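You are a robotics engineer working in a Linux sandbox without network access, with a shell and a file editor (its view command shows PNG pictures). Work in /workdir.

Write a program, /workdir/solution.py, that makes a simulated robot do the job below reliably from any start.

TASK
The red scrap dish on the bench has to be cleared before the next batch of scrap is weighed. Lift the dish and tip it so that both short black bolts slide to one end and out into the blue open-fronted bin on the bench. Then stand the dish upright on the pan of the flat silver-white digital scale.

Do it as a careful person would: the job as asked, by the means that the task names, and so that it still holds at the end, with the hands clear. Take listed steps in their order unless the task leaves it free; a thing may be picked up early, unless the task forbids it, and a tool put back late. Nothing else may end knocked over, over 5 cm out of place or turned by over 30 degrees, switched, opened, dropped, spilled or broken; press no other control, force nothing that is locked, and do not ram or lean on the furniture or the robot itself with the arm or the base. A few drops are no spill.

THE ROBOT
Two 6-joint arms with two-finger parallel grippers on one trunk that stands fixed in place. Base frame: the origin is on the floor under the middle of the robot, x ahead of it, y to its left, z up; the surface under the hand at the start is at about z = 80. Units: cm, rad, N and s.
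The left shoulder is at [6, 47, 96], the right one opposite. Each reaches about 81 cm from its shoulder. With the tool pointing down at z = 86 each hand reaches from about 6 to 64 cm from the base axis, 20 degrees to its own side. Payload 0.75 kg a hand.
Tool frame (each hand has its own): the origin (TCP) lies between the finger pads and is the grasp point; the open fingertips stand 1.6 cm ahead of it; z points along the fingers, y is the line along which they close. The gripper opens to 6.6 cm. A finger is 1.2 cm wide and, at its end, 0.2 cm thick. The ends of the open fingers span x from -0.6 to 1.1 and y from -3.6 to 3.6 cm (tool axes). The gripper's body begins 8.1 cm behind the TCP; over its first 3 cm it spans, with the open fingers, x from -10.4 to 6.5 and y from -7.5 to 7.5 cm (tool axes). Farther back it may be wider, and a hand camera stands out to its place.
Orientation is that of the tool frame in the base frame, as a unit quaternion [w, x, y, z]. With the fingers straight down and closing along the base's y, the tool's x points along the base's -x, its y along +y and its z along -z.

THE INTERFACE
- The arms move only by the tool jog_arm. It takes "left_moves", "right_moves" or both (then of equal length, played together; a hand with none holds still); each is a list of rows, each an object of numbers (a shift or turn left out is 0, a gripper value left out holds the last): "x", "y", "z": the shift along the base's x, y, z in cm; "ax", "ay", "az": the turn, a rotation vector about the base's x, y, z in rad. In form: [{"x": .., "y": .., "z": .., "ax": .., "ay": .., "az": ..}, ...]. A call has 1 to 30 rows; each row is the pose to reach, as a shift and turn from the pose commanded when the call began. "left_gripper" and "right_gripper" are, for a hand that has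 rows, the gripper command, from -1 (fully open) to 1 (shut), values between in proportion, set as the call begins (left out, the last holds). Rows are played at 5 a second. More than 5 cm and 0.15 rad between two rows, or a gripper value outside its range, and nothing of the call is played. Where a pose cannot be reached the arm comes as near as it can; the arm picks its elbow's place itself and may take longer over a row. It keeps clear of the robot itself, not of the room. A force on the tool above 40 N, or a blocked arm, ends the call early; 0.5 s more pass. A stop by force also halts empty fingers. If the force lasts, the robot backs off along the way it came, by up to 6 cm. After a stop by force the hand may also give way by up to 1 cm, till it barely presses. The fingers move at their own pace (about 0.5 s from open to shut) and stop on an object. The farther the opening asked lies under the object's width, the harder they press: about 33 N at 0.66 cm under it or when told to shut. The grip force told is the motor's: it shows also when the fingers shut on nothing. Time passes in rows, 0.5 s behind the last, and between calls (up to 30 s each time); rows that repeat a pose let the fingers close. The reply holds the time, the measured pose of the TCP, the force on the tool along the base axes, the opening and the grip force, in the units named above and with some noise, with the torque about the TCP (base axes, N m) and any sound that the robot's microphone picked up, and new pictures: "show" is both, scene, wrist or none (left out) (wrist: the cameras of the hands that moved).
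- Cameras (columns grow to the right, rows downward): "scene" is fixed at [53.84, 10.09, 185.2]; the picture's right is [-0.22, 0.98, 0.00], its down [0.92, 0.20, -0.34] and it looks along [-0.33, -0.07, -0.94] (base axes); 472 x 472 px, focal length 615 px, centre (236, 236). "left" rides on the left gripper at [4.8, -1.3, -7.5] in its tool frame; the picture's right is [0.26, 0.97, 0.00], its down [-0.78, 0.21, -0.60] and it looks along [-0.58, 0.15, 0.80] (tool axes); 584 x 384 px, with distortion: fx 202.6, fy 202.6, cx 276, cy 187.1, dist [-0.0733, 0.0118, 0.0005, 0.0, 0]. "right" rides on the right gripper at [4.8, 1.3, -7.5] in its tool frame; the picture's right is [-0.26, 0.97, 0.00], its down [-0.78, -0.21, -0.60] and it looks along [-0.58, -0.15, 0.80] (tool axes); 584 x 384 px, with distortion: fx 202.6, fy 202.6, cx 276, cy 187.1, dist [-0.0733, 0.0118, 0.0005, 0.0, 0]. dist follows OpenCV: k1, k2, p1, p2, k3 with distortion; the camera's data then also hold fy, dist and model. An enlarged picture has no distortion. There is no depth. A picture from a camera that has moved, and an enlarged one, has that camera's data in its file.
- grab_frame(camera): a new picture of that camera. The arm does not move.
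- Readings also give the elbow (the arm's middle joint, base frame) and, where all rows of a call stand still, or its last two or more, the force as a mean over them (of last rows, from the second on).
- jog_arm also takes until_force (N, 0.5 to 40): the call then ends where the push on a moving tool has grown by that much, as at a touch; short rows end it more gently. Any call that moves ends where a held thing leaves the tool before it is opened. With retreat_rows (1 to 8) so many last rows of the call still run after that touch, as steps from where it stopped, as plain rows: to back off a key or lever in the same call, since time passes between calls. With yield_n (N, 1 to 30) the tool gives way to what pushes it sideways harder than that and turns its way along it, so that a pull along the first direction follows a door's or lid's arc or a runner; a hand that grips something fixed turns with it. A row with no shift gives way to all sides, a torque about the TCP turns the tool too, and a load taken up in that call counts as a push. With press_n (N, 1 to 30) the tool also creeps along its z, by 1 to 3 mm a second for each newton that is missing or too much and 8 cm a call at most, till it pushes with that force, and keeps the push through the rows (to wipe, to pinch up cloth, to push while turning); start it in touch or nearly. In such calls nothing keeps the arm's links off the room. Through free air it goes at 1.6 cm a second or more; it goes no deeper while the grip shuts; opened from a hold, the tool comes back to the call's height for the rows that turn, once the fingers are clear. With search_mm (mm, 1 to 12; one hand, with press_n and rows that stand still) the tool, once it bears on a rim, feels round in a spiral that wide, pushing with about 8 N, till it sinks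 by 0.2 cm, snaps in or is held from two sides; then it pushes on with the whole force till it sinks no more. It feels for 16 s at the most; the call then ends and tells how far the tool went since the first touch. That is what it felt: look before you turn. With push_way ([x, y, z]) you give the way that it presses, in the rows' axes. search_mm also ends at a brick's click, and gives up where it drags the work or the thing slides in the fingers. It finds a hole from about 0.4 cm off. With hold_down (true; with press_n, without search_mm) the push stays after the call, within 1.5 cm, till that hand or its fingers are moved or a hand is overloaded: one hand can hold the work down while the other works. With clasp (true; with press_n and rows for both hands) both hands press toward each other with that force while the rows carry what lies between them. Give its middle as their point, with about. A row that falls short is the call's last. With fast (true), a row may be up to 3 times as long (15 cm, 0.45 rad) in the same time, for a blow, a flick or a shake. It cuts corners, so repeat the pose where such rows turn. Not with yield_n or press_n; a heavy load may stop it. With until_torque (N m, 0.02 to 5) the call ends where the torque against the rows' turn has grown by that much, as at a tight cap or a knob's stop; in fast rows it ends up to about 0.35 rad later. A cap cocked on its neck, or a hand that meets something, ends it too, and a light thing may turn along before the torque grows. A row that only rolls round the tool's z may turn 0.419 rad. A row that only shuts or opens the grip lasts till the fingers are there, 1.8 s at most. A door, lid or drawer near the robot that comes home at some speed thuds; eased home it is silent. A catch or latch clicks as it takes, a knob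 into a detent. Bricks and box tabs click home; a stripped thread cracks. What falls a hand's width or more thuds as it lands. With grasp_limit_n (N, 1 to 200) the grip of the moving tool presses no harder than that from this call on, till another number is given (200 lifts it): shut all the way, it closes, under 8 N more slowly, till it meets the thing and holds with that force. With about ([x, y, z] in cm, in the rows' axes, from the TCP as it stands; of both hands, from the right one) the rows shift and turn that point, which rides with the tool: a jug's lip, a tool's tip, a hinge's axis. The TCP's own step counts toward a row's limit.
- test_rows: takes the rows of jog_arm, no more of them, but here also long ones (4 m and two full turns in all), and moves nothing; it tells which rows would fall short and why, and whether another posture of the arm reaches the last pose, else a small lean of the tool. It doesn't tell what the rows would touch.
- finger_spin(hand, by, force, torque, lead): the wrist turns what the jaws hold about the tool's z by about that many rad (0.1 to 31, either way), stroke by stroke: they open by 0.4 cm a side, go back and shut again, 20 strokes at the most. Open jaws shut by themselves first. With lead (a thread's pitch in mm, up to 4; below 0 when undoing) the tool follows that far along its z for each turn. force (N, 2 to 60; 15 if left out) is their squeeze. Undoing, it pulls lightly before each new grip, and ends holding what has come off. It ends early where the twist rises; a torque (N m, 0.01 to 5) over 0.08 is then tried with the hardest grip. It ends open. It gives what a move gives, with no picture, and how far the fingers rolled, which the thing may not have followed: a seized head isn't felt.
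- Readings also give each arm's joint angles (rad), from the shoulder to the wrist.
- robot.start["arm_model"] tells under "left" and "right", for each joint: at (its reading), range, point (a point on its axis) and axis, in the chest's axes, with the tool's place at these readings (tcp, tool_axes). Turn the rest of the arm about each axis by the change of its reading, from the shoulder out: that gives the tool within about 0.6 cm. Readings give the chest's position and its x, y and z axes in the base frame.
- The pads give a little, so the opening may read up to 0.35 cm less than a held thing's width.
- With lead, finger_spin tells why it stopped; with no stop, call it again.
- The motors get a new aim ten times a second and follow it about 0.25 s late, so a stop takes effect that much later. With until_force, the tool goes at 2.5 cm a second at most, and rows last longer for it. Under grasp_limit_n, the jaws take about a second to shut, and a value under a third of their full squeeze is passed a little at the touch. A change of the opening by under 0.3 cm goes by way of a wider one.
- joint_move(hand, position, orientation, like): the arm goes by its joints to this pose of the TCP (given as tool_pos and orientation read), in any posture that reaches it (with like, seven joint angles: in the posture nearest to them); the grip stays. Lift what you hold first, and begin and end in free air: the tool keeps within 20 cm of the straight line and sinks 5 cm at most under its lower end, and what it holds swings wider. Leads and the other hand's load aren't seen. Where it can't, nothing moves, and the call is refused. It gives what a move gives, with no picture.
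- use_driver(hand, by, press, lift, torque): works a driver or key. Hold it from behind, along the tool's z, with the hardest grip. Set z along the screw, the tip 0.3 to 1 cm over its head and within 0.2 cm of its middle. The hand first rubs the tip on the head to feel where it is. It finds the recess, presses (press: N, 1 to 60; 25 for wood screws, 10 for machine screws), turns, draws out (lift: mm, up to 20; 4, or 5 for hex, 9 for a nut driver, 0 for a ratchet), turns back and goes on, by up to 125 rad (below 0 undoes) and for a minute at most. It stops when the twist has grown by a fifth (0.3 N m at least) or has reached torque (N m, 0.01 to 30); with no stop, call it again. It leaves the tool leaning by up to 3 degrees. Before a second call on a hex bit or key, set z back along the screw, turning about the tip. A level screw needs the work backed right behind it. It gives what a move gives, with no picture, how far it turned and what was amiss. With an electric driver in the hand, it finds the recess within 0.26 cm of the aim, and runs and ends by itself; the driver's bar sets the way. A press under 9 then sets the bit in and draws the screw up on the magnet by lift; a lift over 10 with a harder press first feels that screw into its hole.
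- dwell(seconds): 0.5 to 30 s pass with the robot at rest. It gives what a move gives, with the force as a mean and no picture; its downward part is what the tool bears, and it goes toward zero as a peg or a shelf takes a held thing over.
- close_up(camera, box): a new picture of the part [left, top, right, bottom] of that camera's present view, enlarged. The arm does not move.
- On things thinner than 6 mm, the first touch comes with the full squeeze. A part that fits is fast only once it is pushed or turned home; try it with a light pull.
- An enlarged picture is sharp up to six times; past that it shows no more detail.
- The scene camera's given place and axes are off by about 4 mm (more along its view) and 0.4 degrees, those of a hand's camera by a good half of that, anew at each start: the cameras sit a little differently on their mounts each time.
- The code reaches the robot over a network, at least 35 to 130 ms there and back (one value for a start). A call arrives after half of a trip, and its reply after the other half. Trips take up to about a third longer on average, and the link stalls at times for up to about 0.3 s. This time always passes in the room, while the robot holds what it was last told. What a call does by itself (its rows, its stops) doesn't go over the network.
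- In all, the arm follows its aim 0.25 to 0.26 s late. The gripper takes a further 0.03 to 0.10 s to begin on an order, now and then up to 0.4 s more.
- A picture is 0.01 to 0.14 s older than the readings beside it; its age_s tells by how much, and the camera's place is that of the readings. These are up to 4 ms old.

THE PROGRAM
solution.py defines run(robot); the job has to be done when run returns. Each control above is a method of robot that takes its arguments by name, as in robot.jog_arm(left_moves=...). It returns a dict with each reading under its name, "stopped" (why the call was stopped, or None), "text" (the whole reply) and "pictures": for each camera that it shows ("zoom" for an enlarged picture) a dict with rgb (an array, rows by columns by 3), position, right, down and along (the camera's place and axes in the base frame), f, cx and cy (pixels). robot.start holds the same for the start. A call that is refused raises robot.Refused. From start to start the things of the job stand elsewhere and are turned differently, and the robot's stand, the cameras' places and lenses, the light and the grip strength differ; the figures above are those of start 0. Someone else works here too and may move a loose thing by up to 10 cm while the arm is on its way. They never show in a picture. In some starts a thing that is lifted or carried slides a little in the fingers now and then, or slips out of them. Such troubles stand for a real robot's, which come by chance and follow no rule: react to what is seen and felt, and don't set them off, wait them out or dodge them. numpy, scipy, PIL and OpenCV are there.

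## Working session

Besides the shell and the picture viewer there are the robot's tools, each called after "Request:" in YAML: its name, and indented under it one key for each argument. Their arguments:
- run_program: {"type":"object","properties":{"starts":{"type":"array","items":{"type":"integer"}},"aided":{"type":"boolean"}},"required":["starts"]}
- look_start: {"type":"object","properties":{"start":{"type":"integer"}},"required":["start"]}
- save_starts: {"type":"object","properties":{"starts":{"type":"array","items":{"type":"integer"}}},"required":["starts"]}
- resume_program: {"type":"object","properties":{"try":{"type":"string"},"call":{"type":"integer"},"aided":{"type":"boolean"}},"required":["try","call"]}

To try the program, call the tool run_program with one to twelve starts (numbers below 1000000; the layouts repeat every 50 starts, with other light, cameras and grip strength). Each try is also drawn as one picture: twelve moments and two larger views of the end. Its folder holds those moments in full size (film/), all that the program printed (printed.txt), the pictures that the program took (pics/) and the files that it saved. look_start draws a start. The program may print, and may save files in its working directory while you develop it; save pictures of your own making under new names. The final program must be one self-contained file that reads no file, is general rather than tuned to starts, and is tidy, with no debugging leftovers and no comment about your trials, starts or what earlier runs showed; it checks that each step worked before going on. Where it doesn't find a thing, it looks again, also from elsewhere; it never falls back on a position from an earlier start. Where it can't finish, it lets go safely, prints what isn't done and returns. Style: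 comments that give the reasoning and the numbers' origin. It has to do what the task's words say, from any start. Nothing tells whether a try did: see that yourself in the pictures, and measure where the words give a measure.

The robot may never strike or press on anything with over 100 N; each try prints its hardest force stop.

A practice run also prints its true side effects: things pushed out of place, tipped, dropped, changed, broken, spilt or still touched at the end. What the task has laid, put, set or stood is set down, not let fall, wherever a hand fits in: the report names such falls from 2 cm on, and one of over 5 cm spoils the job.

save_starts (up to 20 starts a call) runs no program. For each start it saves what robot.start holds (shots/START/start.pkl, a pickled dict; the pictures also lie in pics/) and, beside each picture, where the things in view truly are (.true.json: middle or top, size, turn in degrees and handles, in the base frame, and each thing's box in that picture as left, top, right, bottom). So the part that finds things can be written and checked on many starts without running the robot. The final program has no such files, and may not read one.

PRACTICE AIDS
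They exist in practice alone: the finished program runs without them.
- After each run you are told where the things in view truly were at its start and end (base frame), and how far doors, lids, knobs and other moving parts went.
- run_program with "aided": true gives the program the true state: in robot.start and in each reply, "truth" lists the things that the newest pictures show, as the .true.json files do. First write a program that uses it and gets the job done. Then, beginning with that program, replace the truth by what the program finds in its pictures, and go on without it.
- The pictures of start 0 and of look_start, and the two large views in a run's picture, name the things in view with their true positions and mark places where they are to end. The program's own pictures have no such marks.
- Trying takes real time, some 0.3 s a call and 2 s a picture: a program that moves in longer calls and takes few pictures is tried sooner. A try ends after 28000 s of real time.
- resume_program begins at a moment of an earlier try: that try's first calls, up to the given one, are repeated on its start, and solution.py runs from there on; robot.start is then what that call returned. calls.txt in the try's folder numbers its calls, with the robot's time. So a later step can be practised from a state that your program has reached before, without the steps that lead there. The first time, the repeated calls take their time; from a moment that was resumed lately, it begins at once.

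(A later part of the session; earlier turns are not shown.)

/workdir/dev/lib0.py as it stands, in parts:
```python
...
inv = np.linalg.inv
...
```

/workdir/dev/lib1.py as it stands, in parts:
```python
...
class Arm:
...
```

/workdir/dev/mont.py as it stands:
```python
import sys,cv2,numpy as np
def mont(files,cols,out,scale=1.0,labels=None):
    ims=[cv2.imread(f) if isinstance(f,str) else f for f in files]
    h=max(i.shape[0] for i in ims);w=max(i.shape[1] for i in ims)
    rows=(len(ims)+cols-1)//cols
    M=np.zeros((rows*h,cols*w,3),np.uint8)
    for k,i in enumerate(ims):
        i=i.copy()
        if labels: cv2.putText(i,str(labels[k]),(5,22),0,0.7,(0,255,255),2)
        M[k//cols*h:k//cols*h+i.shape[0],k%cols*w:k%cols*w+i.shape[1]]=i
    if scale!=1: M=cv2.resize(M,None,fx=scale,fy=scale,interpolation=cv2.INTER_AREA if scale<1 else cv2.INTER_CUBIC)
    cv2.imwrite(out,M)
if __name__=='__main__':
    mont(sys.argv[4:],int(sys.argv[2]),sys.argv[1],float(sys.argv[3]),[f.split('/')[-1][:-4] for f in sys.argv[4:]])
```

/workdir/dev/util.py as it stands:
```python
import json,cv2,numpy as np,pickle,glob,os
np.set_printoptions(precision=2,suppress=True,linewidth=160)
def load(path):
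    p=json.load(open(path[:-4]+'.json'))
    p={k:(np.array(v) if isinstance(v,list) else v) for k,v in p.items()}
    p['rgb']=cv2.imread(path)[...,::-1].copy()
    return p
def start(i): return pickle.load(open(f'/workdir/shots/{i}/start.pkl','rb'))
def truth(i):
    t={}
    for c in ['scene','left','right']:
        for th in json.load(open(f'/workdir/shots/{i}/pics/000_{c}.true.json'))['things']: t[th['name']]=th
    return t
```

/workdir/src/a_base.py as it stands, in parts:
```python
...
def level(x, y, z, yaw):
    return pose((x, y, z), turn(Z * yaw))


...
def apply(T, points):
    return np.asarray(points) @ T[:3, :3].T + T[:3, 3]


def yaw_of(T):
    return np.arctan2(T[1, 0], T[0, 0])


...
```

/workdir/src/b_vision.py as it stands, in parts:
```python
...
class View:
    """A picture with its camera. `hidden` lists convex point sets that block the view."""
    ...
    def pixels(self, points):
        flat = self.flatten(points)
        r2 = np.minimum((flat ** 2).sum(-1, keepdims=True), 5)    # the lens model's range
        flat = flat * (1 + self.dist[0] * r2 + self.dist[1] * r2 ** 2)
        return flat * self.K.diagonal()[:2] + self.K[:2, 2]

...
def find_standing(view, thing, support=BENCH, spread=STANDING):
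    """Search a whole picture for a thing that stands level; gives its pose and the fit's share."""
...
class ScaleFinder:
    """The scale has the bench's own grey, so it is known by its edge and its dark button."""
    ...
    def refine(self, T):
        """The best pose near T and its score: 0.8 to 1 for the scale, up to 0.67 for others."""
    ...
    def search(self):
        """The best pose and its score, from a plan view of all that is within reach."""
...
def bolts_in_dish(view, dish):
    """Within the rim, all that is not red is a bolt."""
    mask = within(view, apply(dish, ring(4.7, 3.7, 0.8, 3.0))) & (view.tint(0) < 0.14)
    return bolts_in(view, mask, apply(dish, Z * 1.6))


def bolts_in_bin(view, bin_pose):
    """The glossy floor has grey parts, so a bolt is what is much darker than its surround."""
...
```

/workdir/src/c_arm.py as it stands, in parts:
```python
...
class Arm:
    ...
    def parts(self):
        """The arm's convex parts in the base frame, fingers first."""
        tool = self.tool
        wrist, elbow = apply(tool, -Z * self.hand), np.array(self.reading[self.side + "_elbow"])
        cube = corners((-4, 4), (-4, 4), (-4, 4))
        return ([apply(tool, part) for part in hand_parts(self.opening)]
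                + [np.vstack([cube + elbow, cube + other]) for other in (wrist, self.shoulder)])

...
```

View /workdir/start0/pics/000_scene.png

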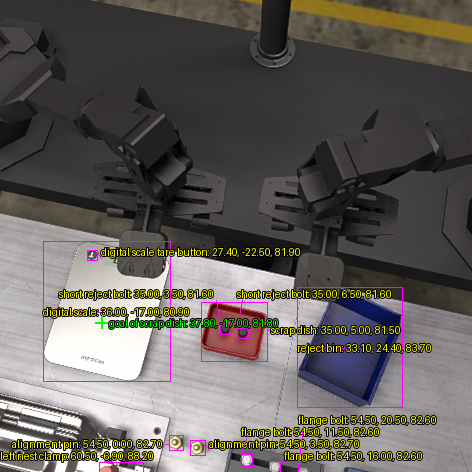

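```bash
cd /workdir && cat > dev/t6.py <<'EOF'
import sys,time;sys.path.insert(0,'dev')
from util import *
exec(''.join(open(f'src/{n}.py').read() for n in ('a_base','b_vision','c_arm','d_plan')))
def err(T,t,sym=360):
    if T is None: return None
    e=(np.degrees(yaw_of(T))-t['yaw']+sym/2)%sym-sym/2
    return np.r_[T[:2,3]-t['centre'][:2],e].round(1)
for f in sorted(glob.glob('runs/007_*/data.pkl')):
    d=pickle.load(open(f,'rb'));t=d['truth'];v=View(d['scene']);t0=time.time()
    s=f[9:16]
    D,sh=find_standing(v,RED_DISH);B,sh2=find_standing(v,BLUE_BIN)
    t1=time.time()
    S,sc=ScaleFinder(v).search()
    t2=time.time()
    print(s,err(D,t['scrap dish'],180),round(sh,2),err(B,t['reject bin']),round(sh2,2),err(S,t['digital scale']),round(sc,2),round(t1-t0,1),round(t2-t1,1), np.round(apply(inv(D),np.reshape(bolts_in_dish(View(d['scrap dish']),D),(-1,3)))[:,:2],1).tolist(), len(bolts_in_bin(View(d['reject bin']),B)))
class Rb: pass
for i in range(20):
    rb=Rb();rb.start=start(i);L,R=Arm(rb,'left'),Arm(rb,'right')
    v=View(rb.start['pictures']['scene'],L.parts()+R.parts(),0.01);t=truth(i);s=str(i)
    for th,n,sym in((RED_DISH,'scrap dish',180),(BLUE_BIN,'reject bin',360)):
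        T,sh=find_standing(v,th);s+=f' {err(T,t[n],sym)} {sh:.2f} |'
    S,sc=ScaleFinder(v).search()
    print(s,err(S,t['digital scale']),round(sc,2))
v=View(load('runs/005_start0/pics/038_zoom.png'));B,sh=find_standing(v,BLUE_BIN);print(B[:3,3],sh,bolts_in_bin(v,B))
EOF
python3 dev/t6.py
```

```text
start1/ [ 0.4  0.1 -0.2] 1.0 [ 0.3  0.4 -0. ] 1.0 [ 0.3 -0.2  0.6] 0.95 0.4 1.1 [[-1.9, -0.1], [1.2, -0.1]] 1
start13 [ 0.   0.6 -0.1] 1.0 [ 0.3  0.6 -0.2] 0.99 [-0.2  0.4  0.3] 0.95 0.2 1.4 [[-1.8, 0.1], [1.2, 0.0]] 1
start18 [ 0.  -0.4  0.6] 1.0 [ 0.  -0.5  0.3] 0.79 [-0.2 -0.4  0.2] 0.96 0.3 2.3 [[-1.6, 0.2], [1.4, 0.3]] 1
start19 [-0.   0.6 -0.3] 1.0 [ 0.2  0.7 -0.3] 1.0 [-0.5  0.2 -1.3] 0.92 0.2 1.0 [[1.5, 0.3], [-1.5, 0.3]] 1
start4/ [ 0.4  0.3 -0.1] 1.0 [0.5 0.5 0.2] 1.0 [ 0.1 -0.1  0.2] 0.87 0.3 1.1 [[-1.8, 0.2], [1.3, 0.1]] 2
start6/ [ 0.1 -0.7 -0.4] 1.0 [ 0.  -0.7 -0.6] 1.0 [-0.4 -0.7  0.2] 0.86 0.5 1.4 [[1.6, 0.3], [-1.5, 0.2]] 2
start7/ [ 0.6  0.7 -0.3] 1.0 [ 0.7  0.8 -0.6] 1.0 [ 26.7  -8.6 -92.5] 0.85 0.2 1.3 [[1.6, 0.3], [-1.5, 0.3]] 0
start9/ [-0.5  1.   0.1] 1.0 [-0.7  1.1 -0.5] 0.99 [-1.1  0.9  0.2] 0.96 0.4 1.5 [[1.5, 0.2], [-1.5, 0.2]] 0
0 [-0.6  0.5 -0.2] 1.00 | [-0.6  0.5 -1.1] 0.85 | [ -2.3 -16.5   0.1] 0.77
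1 [ 0.3  0.2 -0. ] 1.00 | [ 0.3  0.4 -0.1] 1.00 | [ 0.5 -0.3 -0.1] 0.9
2 [-0.1  0.1 -0.1] 1.00 | [ 0.   0.2 -0.3] 1.00 | [-0.4  0.   0.6] 0.93
3 [ 0.5 -0.7 -0.1] 1.00 | [ 0.5 -0.7  0.4] 1.00 | [ 0.2 -0.7 -0.6] 0.98
4 [ 0.4  0.3 -0.2] 1.00 | [0.5 0.5 0.1] 1.00 | [ 0.1 -0.2 -0.4] 0.82
5 [ 0.4  0.8 -0.2] 1.00 | [ 0.4  0.9 -0.9] 1.00 | [ 0.   0.5 -0. ] 0.81
6 [ 0.1 -0.7 -0.4] 1.00 | [-0.1 -0.6 -0.6] 1.00 | [-0.4 -0.6 -0.1] 0.86
7 [ 0.6  0.7 -0.3] 1.00 | [ 0.7  0.8 -0.5] 1.00 | [ 0.4  0.5 -1. ] 0.82
8 [0.2 0.5 0.4] 1.00 | [0.1 0.3 0.7] 1.00 | [0.1 0.3 1.3] 0.93
9 [-0.6  1.   0.4] 1.00 | [-0.7  1.1 -0.6] 0.97 | [-1.1  1.1  0.5] 0.95
10 [ 0.3 -0.2  0. ] 1.00 | [ 0.3 -0.1  0.3] 0.97 | [-0.3 -0.5  0.3] 0.97
11 [ 0.  -0.2  0.3] 1.00 | [-0.1 -0.2  0.7] 1.00 | [-0.1 -0.2  1.3] 0.89
12 [-0.4  0.5 -0. ] 1.00 | [-0.4  0.5 -0.1] 1.00 | [-0.5  0.2 -0.2] 0.99
13 [ 0.   0.6 -0. ] 1.00 | [ 0.3  0.6 -0. ] 0.99 | [-0.1  0.4  2.2] 0.84
14 [ 0.4 -0.1 -0.2] 1.00 | [ 0.5 -0.2 -0.2] 0.77 | [-0.3  0.1 -0.2] 0.97
15 [-0.1 -0.  -0.1] 1.00 | [-0.   0.3  1.5] 0.85 | [ -4.7 -19.3  88.4] 0.65
16 [ 0.1  0.7 -0.1] 1.00 | [ 0.2  0.6 -0.1] 1.00 | [-0.1  0.6 -0.2] 0.94
17 [ 0.7  0.4 -0.1] 1.00 | [ 0.9  0.6 -0.5] 1.00 | [0.2 0.2 0.5] 0.97
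18 [ 0.  -0.4  0.5] 1.00 | [ 0.  -0.5  0.3] 0.79 | [-0.3 -0.6 -0.6] 0.97
19 [-0.   0.6 -0.3] 1.00 | [ 0.2  0.7 -0.4] 1.00 | [-0.5  0.1  0.1] 0.92
[32.53 24.77 80.01] 0.751219512195122 [array([27.3 , 21.22, 81.21]), array([33.18, 25.26, 81.21]), array([35.88, 21.66, 81.21])]
```

```bash
cd /workdir && python3 dev/mont.py dev/m.png 3 0.8 runs/005_start0/pics/{002,004,006,008,015,021}_left.png runs/005_start0/pics/038_zoom.png runs/005_start0/pics/016_zoom.png runs/005_start0/pics/022_zoom.png; cat runs/005_start0/printed.txt | cut -c1-260 | head -60
```

```text
seen [35.49  4.07 80.41] [-0.86 -3.12 -2.47] 0.29958337401265334 0.8838174273858921 tool in dish [-2.81 -4.08 11.1 ]
seen [35.26  4.17 80.32] [-1.29 -2.41 -2.71] 0.4879631981782729 0.7586206896551724 tool in dish [-1.89 -3.5   5.67]
seen [35.23  4.14 80.33] [-1.9  -2.42 -2.97] 0.6018922386204023 0.8016997167138811 tool in dish [-1.78 -3.68  5.48]
tool in dish [-4.44 -3.06 -1.1 ] [-2.   -3.85  2.6 ] [31.59 -0.45 -1.18]
shut [31.29, 6.4, 82.71] [2.8, -4.6, 8.2] 0.18 33.1 [0.923, 0.449, 0.0, 1.82, 0.4, 0.581, 2.135] []
      [([35.3, 4.9, 81.5], -90.0, 0), ([35.3, 6.4, 81.6], -92.0, 0), ([35.2, 3.4, 81.6], -91.0, 0)]
lifted [31.07, 6.79, 90.35] [-0.6, 0.5, -10.6] 0.18 33.2 [0.923, 0.319, 0.0, 1.716, 0.284, 0.85, 2.279] []
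      [([35.0, 5.4, 88.9], -91.0, 3), ([35.0, 6.9, 89.1], -92.0, 3), ([34.9, 3.9, 89.0], -91.0, 3)]
tool in dish [-2.25 -4.02  2.71] [-2.   -3.85  2.6 ] [-1.32 -2.21 -0.33] 0.12603215598088832 0.4777327935222672
over [38.12, 15.94, 93.83] [10.8, -11.3, 2.8] 0.18 32.7 [0.853, 0.611, 0.0, 1.131, -0.197, 1.77, -0.627] []
      [([34.0, 18.0, 93.2], 99.0, 5), ([34.3, 16.5, 93.3], 97.0, 5), ([33.9, 19.5, 93.5], 98.0, 5)]
30 [37.58, 16.85, 95.27] [13.4, -13.1, 0.8] 0.18 33.1 [0.714, 0.236, 0.0, 1.632, 0.117, 1.168, -0.813] []
      [([33.6, 18.0, 93.4], 99.0, 30), ([34.3, 18.8, 92.6], -133.0, 121), ([34.1, 21.0, 91.4], -142.0, 119)]
60 [37.4, 19.55, 97.56] [14.4, -7.2, -0.4] 0.18 32.9 [0.447, 0.023, 0.0, 2.002, 0.806, 0.89, -1.487] []
      [([33.6, 19.1, 95.7], 103.0, 63), ([34.4, 19.3, 94.6], -118.0, 153), ([34.2, 20.5, 92.4], -126.0, 152)]
80 [37.2, 21.58, 98.43] [2.8, -2.5, 3.0] 0.18 32.9 [0.269, 0.01, 0.0, 2.196, 1.326, 0.991, -2.056] []
      [([33.8, 20.2, 97.0], 112.0, 84), ([34.7, 20.1, 95.9], -114.0, 174), ([34.7, 20.4, 93.5], -122.0, 174)]
90 [37.07, 22.81, 97.3] [1.4, -1.5, 5.3] 0.18 32.9 [0.183, 0.093, 0.0, 2.267, 1.51, 1.138, -2.304] []
      [([33.8, 21.2, 96.3], -116.0, 94), ([34.7, 20.9, 95.2], -114.0, 176), ([34.7, 20.8, 92.8], -122.0, 176)]
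100 [36.95, 24.02, 96.95] [2.0, -2.1, 5.3] 0.18 32.9 [0.115, 0.183, 0.0, 2.311, 1.623, 1.306, -2.48] []
      [([33.8, 22.2, 96.3], -95.0, 103), ([34.8, 21.8, 95.3], -115.0, 166), ([34.8, 21.2, 92.9], -123.0, 166)]
105 [36.97, 24.61, 96.9] [3.2, -2.1, 4.7] 0.18 33.0 [0.087, 0.241, 0.0, 2.325, 1.676, 1.403, -2.569] []
      [([34.0, 22.7, 96.4], -91.0, 109), ([34.9, 22.7, 95.4], -117.0, 153), ([35.0, 21.6, 93.1], -125.0, 154)]
110 [36.97, 25.27, 96.75] [3.6, -2.1, 4.9] 0.18 33.1 [0.063, 0.3, 0.0, 2.327, 1.698, 1.497, -2.627] ['heard: thud']
      [([34.0, 23.4, 96.4], -91.0, 114), ([33.8, 24.7, 81.2], 30.0, 73), ([36.5, 21.3, 81.7], -88.0, 180)]
115 [36.72, 25.81, 96.51] [4.2, -1.7, 5.2] 0.18 33.2 [0.047, 0.367, 0.0, 2.337, 1.731, 1.593, -2.71] []
      [([33.9, 23.9, 96.3], -88.0, 119), ([33.8, 24.7, 81.2], 28.0, 73), ([36.5, 21.3, 81.7], -88.0, 180)]
120 [36.49, 26.34, 96.09] [-8.7, -0.8, 6.2] 0.18 33.4 [0.037, 0.438, 0.0, 2.339, 1.745, 1.688, -2.766] []
      [([33.6, 24.4, 96.1], -89.0, 124), ([33.8, 24.7, 81.2], 28.0, 73), ([36.5, 21.3, 81.7], -88.0, 180)]
125 [36.76, 26.94, 95.83] [-9.3, -0.5, 6.9] 0.18 33.1 [0.03, 0.513, 0.0, 2.318, 1.765, 1.785, -2.826] []
      [([34.0, 25.0, 96.0], -87.0, 129), ([33.8, 24.7, 81.2], 28.0, 73), ([36.5, 21.3, 81.7], -88.0, 180)]
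130 [36.68, 27.44, 95.68] [-9.4, -0.4, 7.6] 0.18 33.4 [0.03, 0.578, 0.0, 2.306, 1.773, 1.876, -2.869] []
      [([33.9, 25.5, 95.9], -87.0, 133), ([33.8, 24.7, 81.2], 28.0, 73), ([36.5, 21.3, 81.7], -88.0, 180)]
back [31.37, 7.27, 88.64] [12.9, -14.6, -3.9] 0.18 33.5 [0.913, 0.367, 0.0, 1.696, 0.278, 0.881, 2.262] []
      [([35.2, 5.9, 87.0], -92.0, 6), ([33.8, 24.7, 81.2], 28.0, 73), ([36.5, 21.3, 81.7], -88.0, 180)]
low [31.52, 6.13, 85.66] [2.7, -1.7, 5.9] 0.18 33.2 [0.929, 0.384, 0.0, 1.815, 0.361, 0.607, 2.18] []
      [([35.6, 4.7, 84.5], -90.0, 2), ([33.8, 24.7, 81.2], 28.0, 73), ([36.5, 21.3, 81.7], -88.0, 180)]
down [31.49, 6.14, 85.18] [2.4, -1.7, 5.9] 0.18 33.4 [0.929, 0.393, 0.0, 1.822, 0.37, 0.593, 2.169] []
      [([35.5, 4.7, 84.0], -90.0, 2), ([33.8, 24.7, 81.2], 28.0, 73), ([36.5, 21.3, 81.7], -88.0, 180)]
down [31.48, 6.14, 84.72] [3.8, -2.3, 6.2] 0.18 32.8 [0.93, 0.401, 0.0, 1.826, 0.377, 0.581, 2.162] []
      [([35.5, 4.6, 83.6], -90.0, 2), ([33.8, 24.7, 81.2], 28.0, 73), ([36.5, 21.3, 81.7], -88.0, 180)]
down [31.42, 6.18, 84.31] [2.5, -2.2, 6.0] 0.18 33.2 [0.93, 0.408, 0.0, 1.831, 0.382, 0.571, 2.154] []
      [([35.5, 4.7, 83.2], -90.0, 2), ([33.8, 24.7, 81.2], 28.0, 73), ([36.5, 21.3, 81.7], -88.0, 180)]
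down [31.43, 6.15, 83.99] [2.0, -0.9, 5.3] 0.18 33.3 [0.93, 0.415, 0.0, 1.831, 0.387, 0.564, 2.15] []
      [([35.5, 4.7, 82.8], -90.0, 2), ([33.8, 24.7, 81.2], 28.0, 73), ([36.5, 21.3, 81.7], -88.0, 180)]
down [31.42, 6.17, 83.61] [2.5, -2.8, 6.6] 0.18 33.4 [0.93, 0.422, 0.0, 1.836, 0.396, 0.552, 2.14] []
      [([35.5, 4.7, 82.5], -90.0, 2), ([33.8, 24.7, 81.2], 28.0, 73), ([36.5, 21.3, 81.7], -88.0, 180)]
down [31.41, 6.15, 83.17] [2.3, -1.2, 6.4] 0.18 33.5 [0.93, 0.433, 0.0, 1.836, 0.401, 0.543, 2.135] []
      [([35.5, 4.6, 82.0], -90.0, 2), ([33.8, 24.7, 81.2], 28.0, 73), ([36.5, 21.3, 81.7], -88.0, 180)]
open [31.32, 6.1, 83.13] [-0.7, 1.5, 5.2] 2.58 0.1 [0.93, 0.433, 0.0, 1.84, 0.414, 0.541, 2.115] []
      [([35.4, 4.6, 81.5], -90.0, 0), ([33.8, 24.7, 81.2], 28.0, 73), ([36.5, 21.3, 81.7], -88.0, 180)]
end [31.16, 6.25, 95.87] [0.2, -0.1, -9.8] 2.58 0.1 [0.93, 0.243, 0.0, 1.642, 0.258, 0.951, 2.323] []
      [([35.4, 4.6, 81.5], -90.0, 0), ([33.8, 24.7, 81.2], 28.0, 73), ([36.5, 21.3, 81.7], -88.0, 180)]
```

View /workdir/dev/m.png

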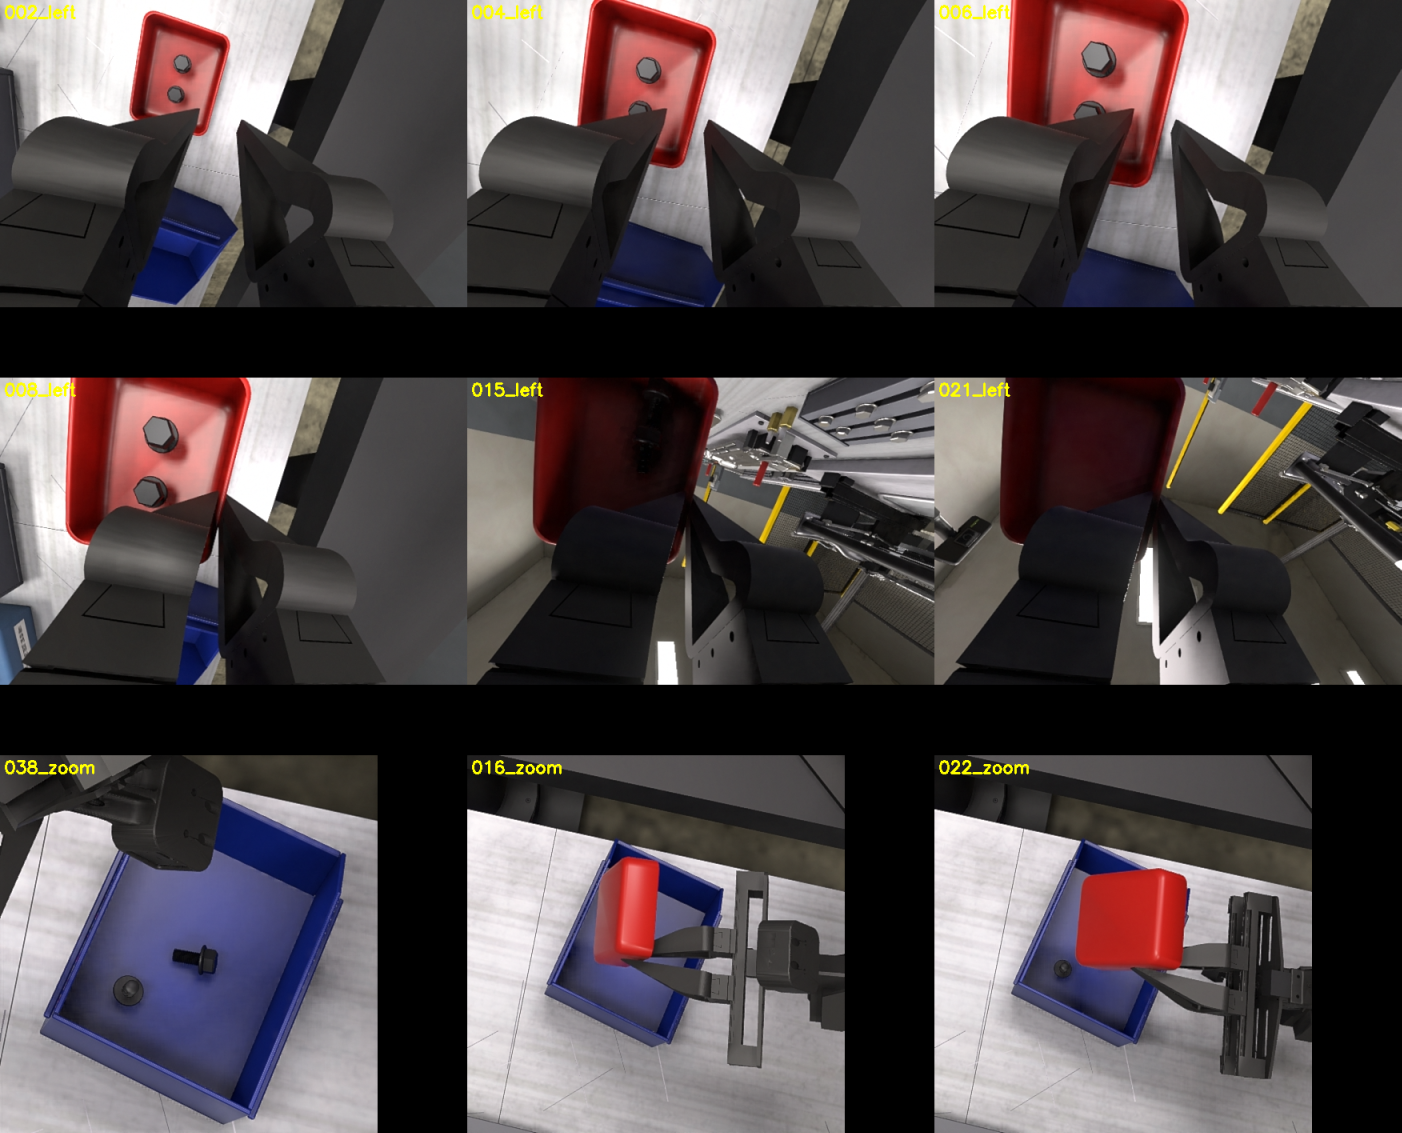

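```bash
cd /workdir && cat > dev/t10.py <<'EOF'
import sys,time;sys.path.insert(0,'dev')
from util import *
from mont import mont
exec(''.join(open(f'src/{n}.py').read() for n in ('a_base','b_vision','c_arm','d_plan')))
ims=[];lab=[]
for f in sorted(glob.glob('runs/007_*/data.pkl')):
    d=pickle.load(open(f,'rb'));t=d['truth'];v=View(d['scene'])
    B,sh2=find_standing(v,BLUE_BIN)
    z=View(d['reject bin']);im=d['reject bin']['rgb'][...,::-1].copy()
    for b in bolts_in_bin(z,B): cv2.circle(im,tuple(z.pixels(b).astype(int)),20,(0,255,255),1)
    ims.append(im);lab.append(f[9:16])
d=pickle.load(open('runs/007_start7/data.pkl','rb'));v=View(d['scene']);im=d['scene']['rgb'][...,::-1].copy()
sf=ScaleFinder(v);S,sc=sf.search()
for p in v.pixels(apply(S,sf.points)): cv2.circle(im,tuple(p.astype(int)),1,(0,255,255),1)
t=d['truth']['digital scale'];print(sf.refine(level(*t['centre'][:2],80,t['yaw']*DEG)))
ims.append(im);lab.append('7')
mont(ims,3,'dev/m.png',1.0,lab)
EOF
python3 dev/t10.py
```

```text
(array([[ -0.02,   1.  ,   0.  ,  36.4 ],
       [ -1.  ,  -0.02,   0.  , -16.46],
       [  0.  ,   0.  ,   1.  ,  80.  ],
       [  0.  ,   0.  ,   0.  ,   1.  ]]), np.float32(0.8174283))
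```

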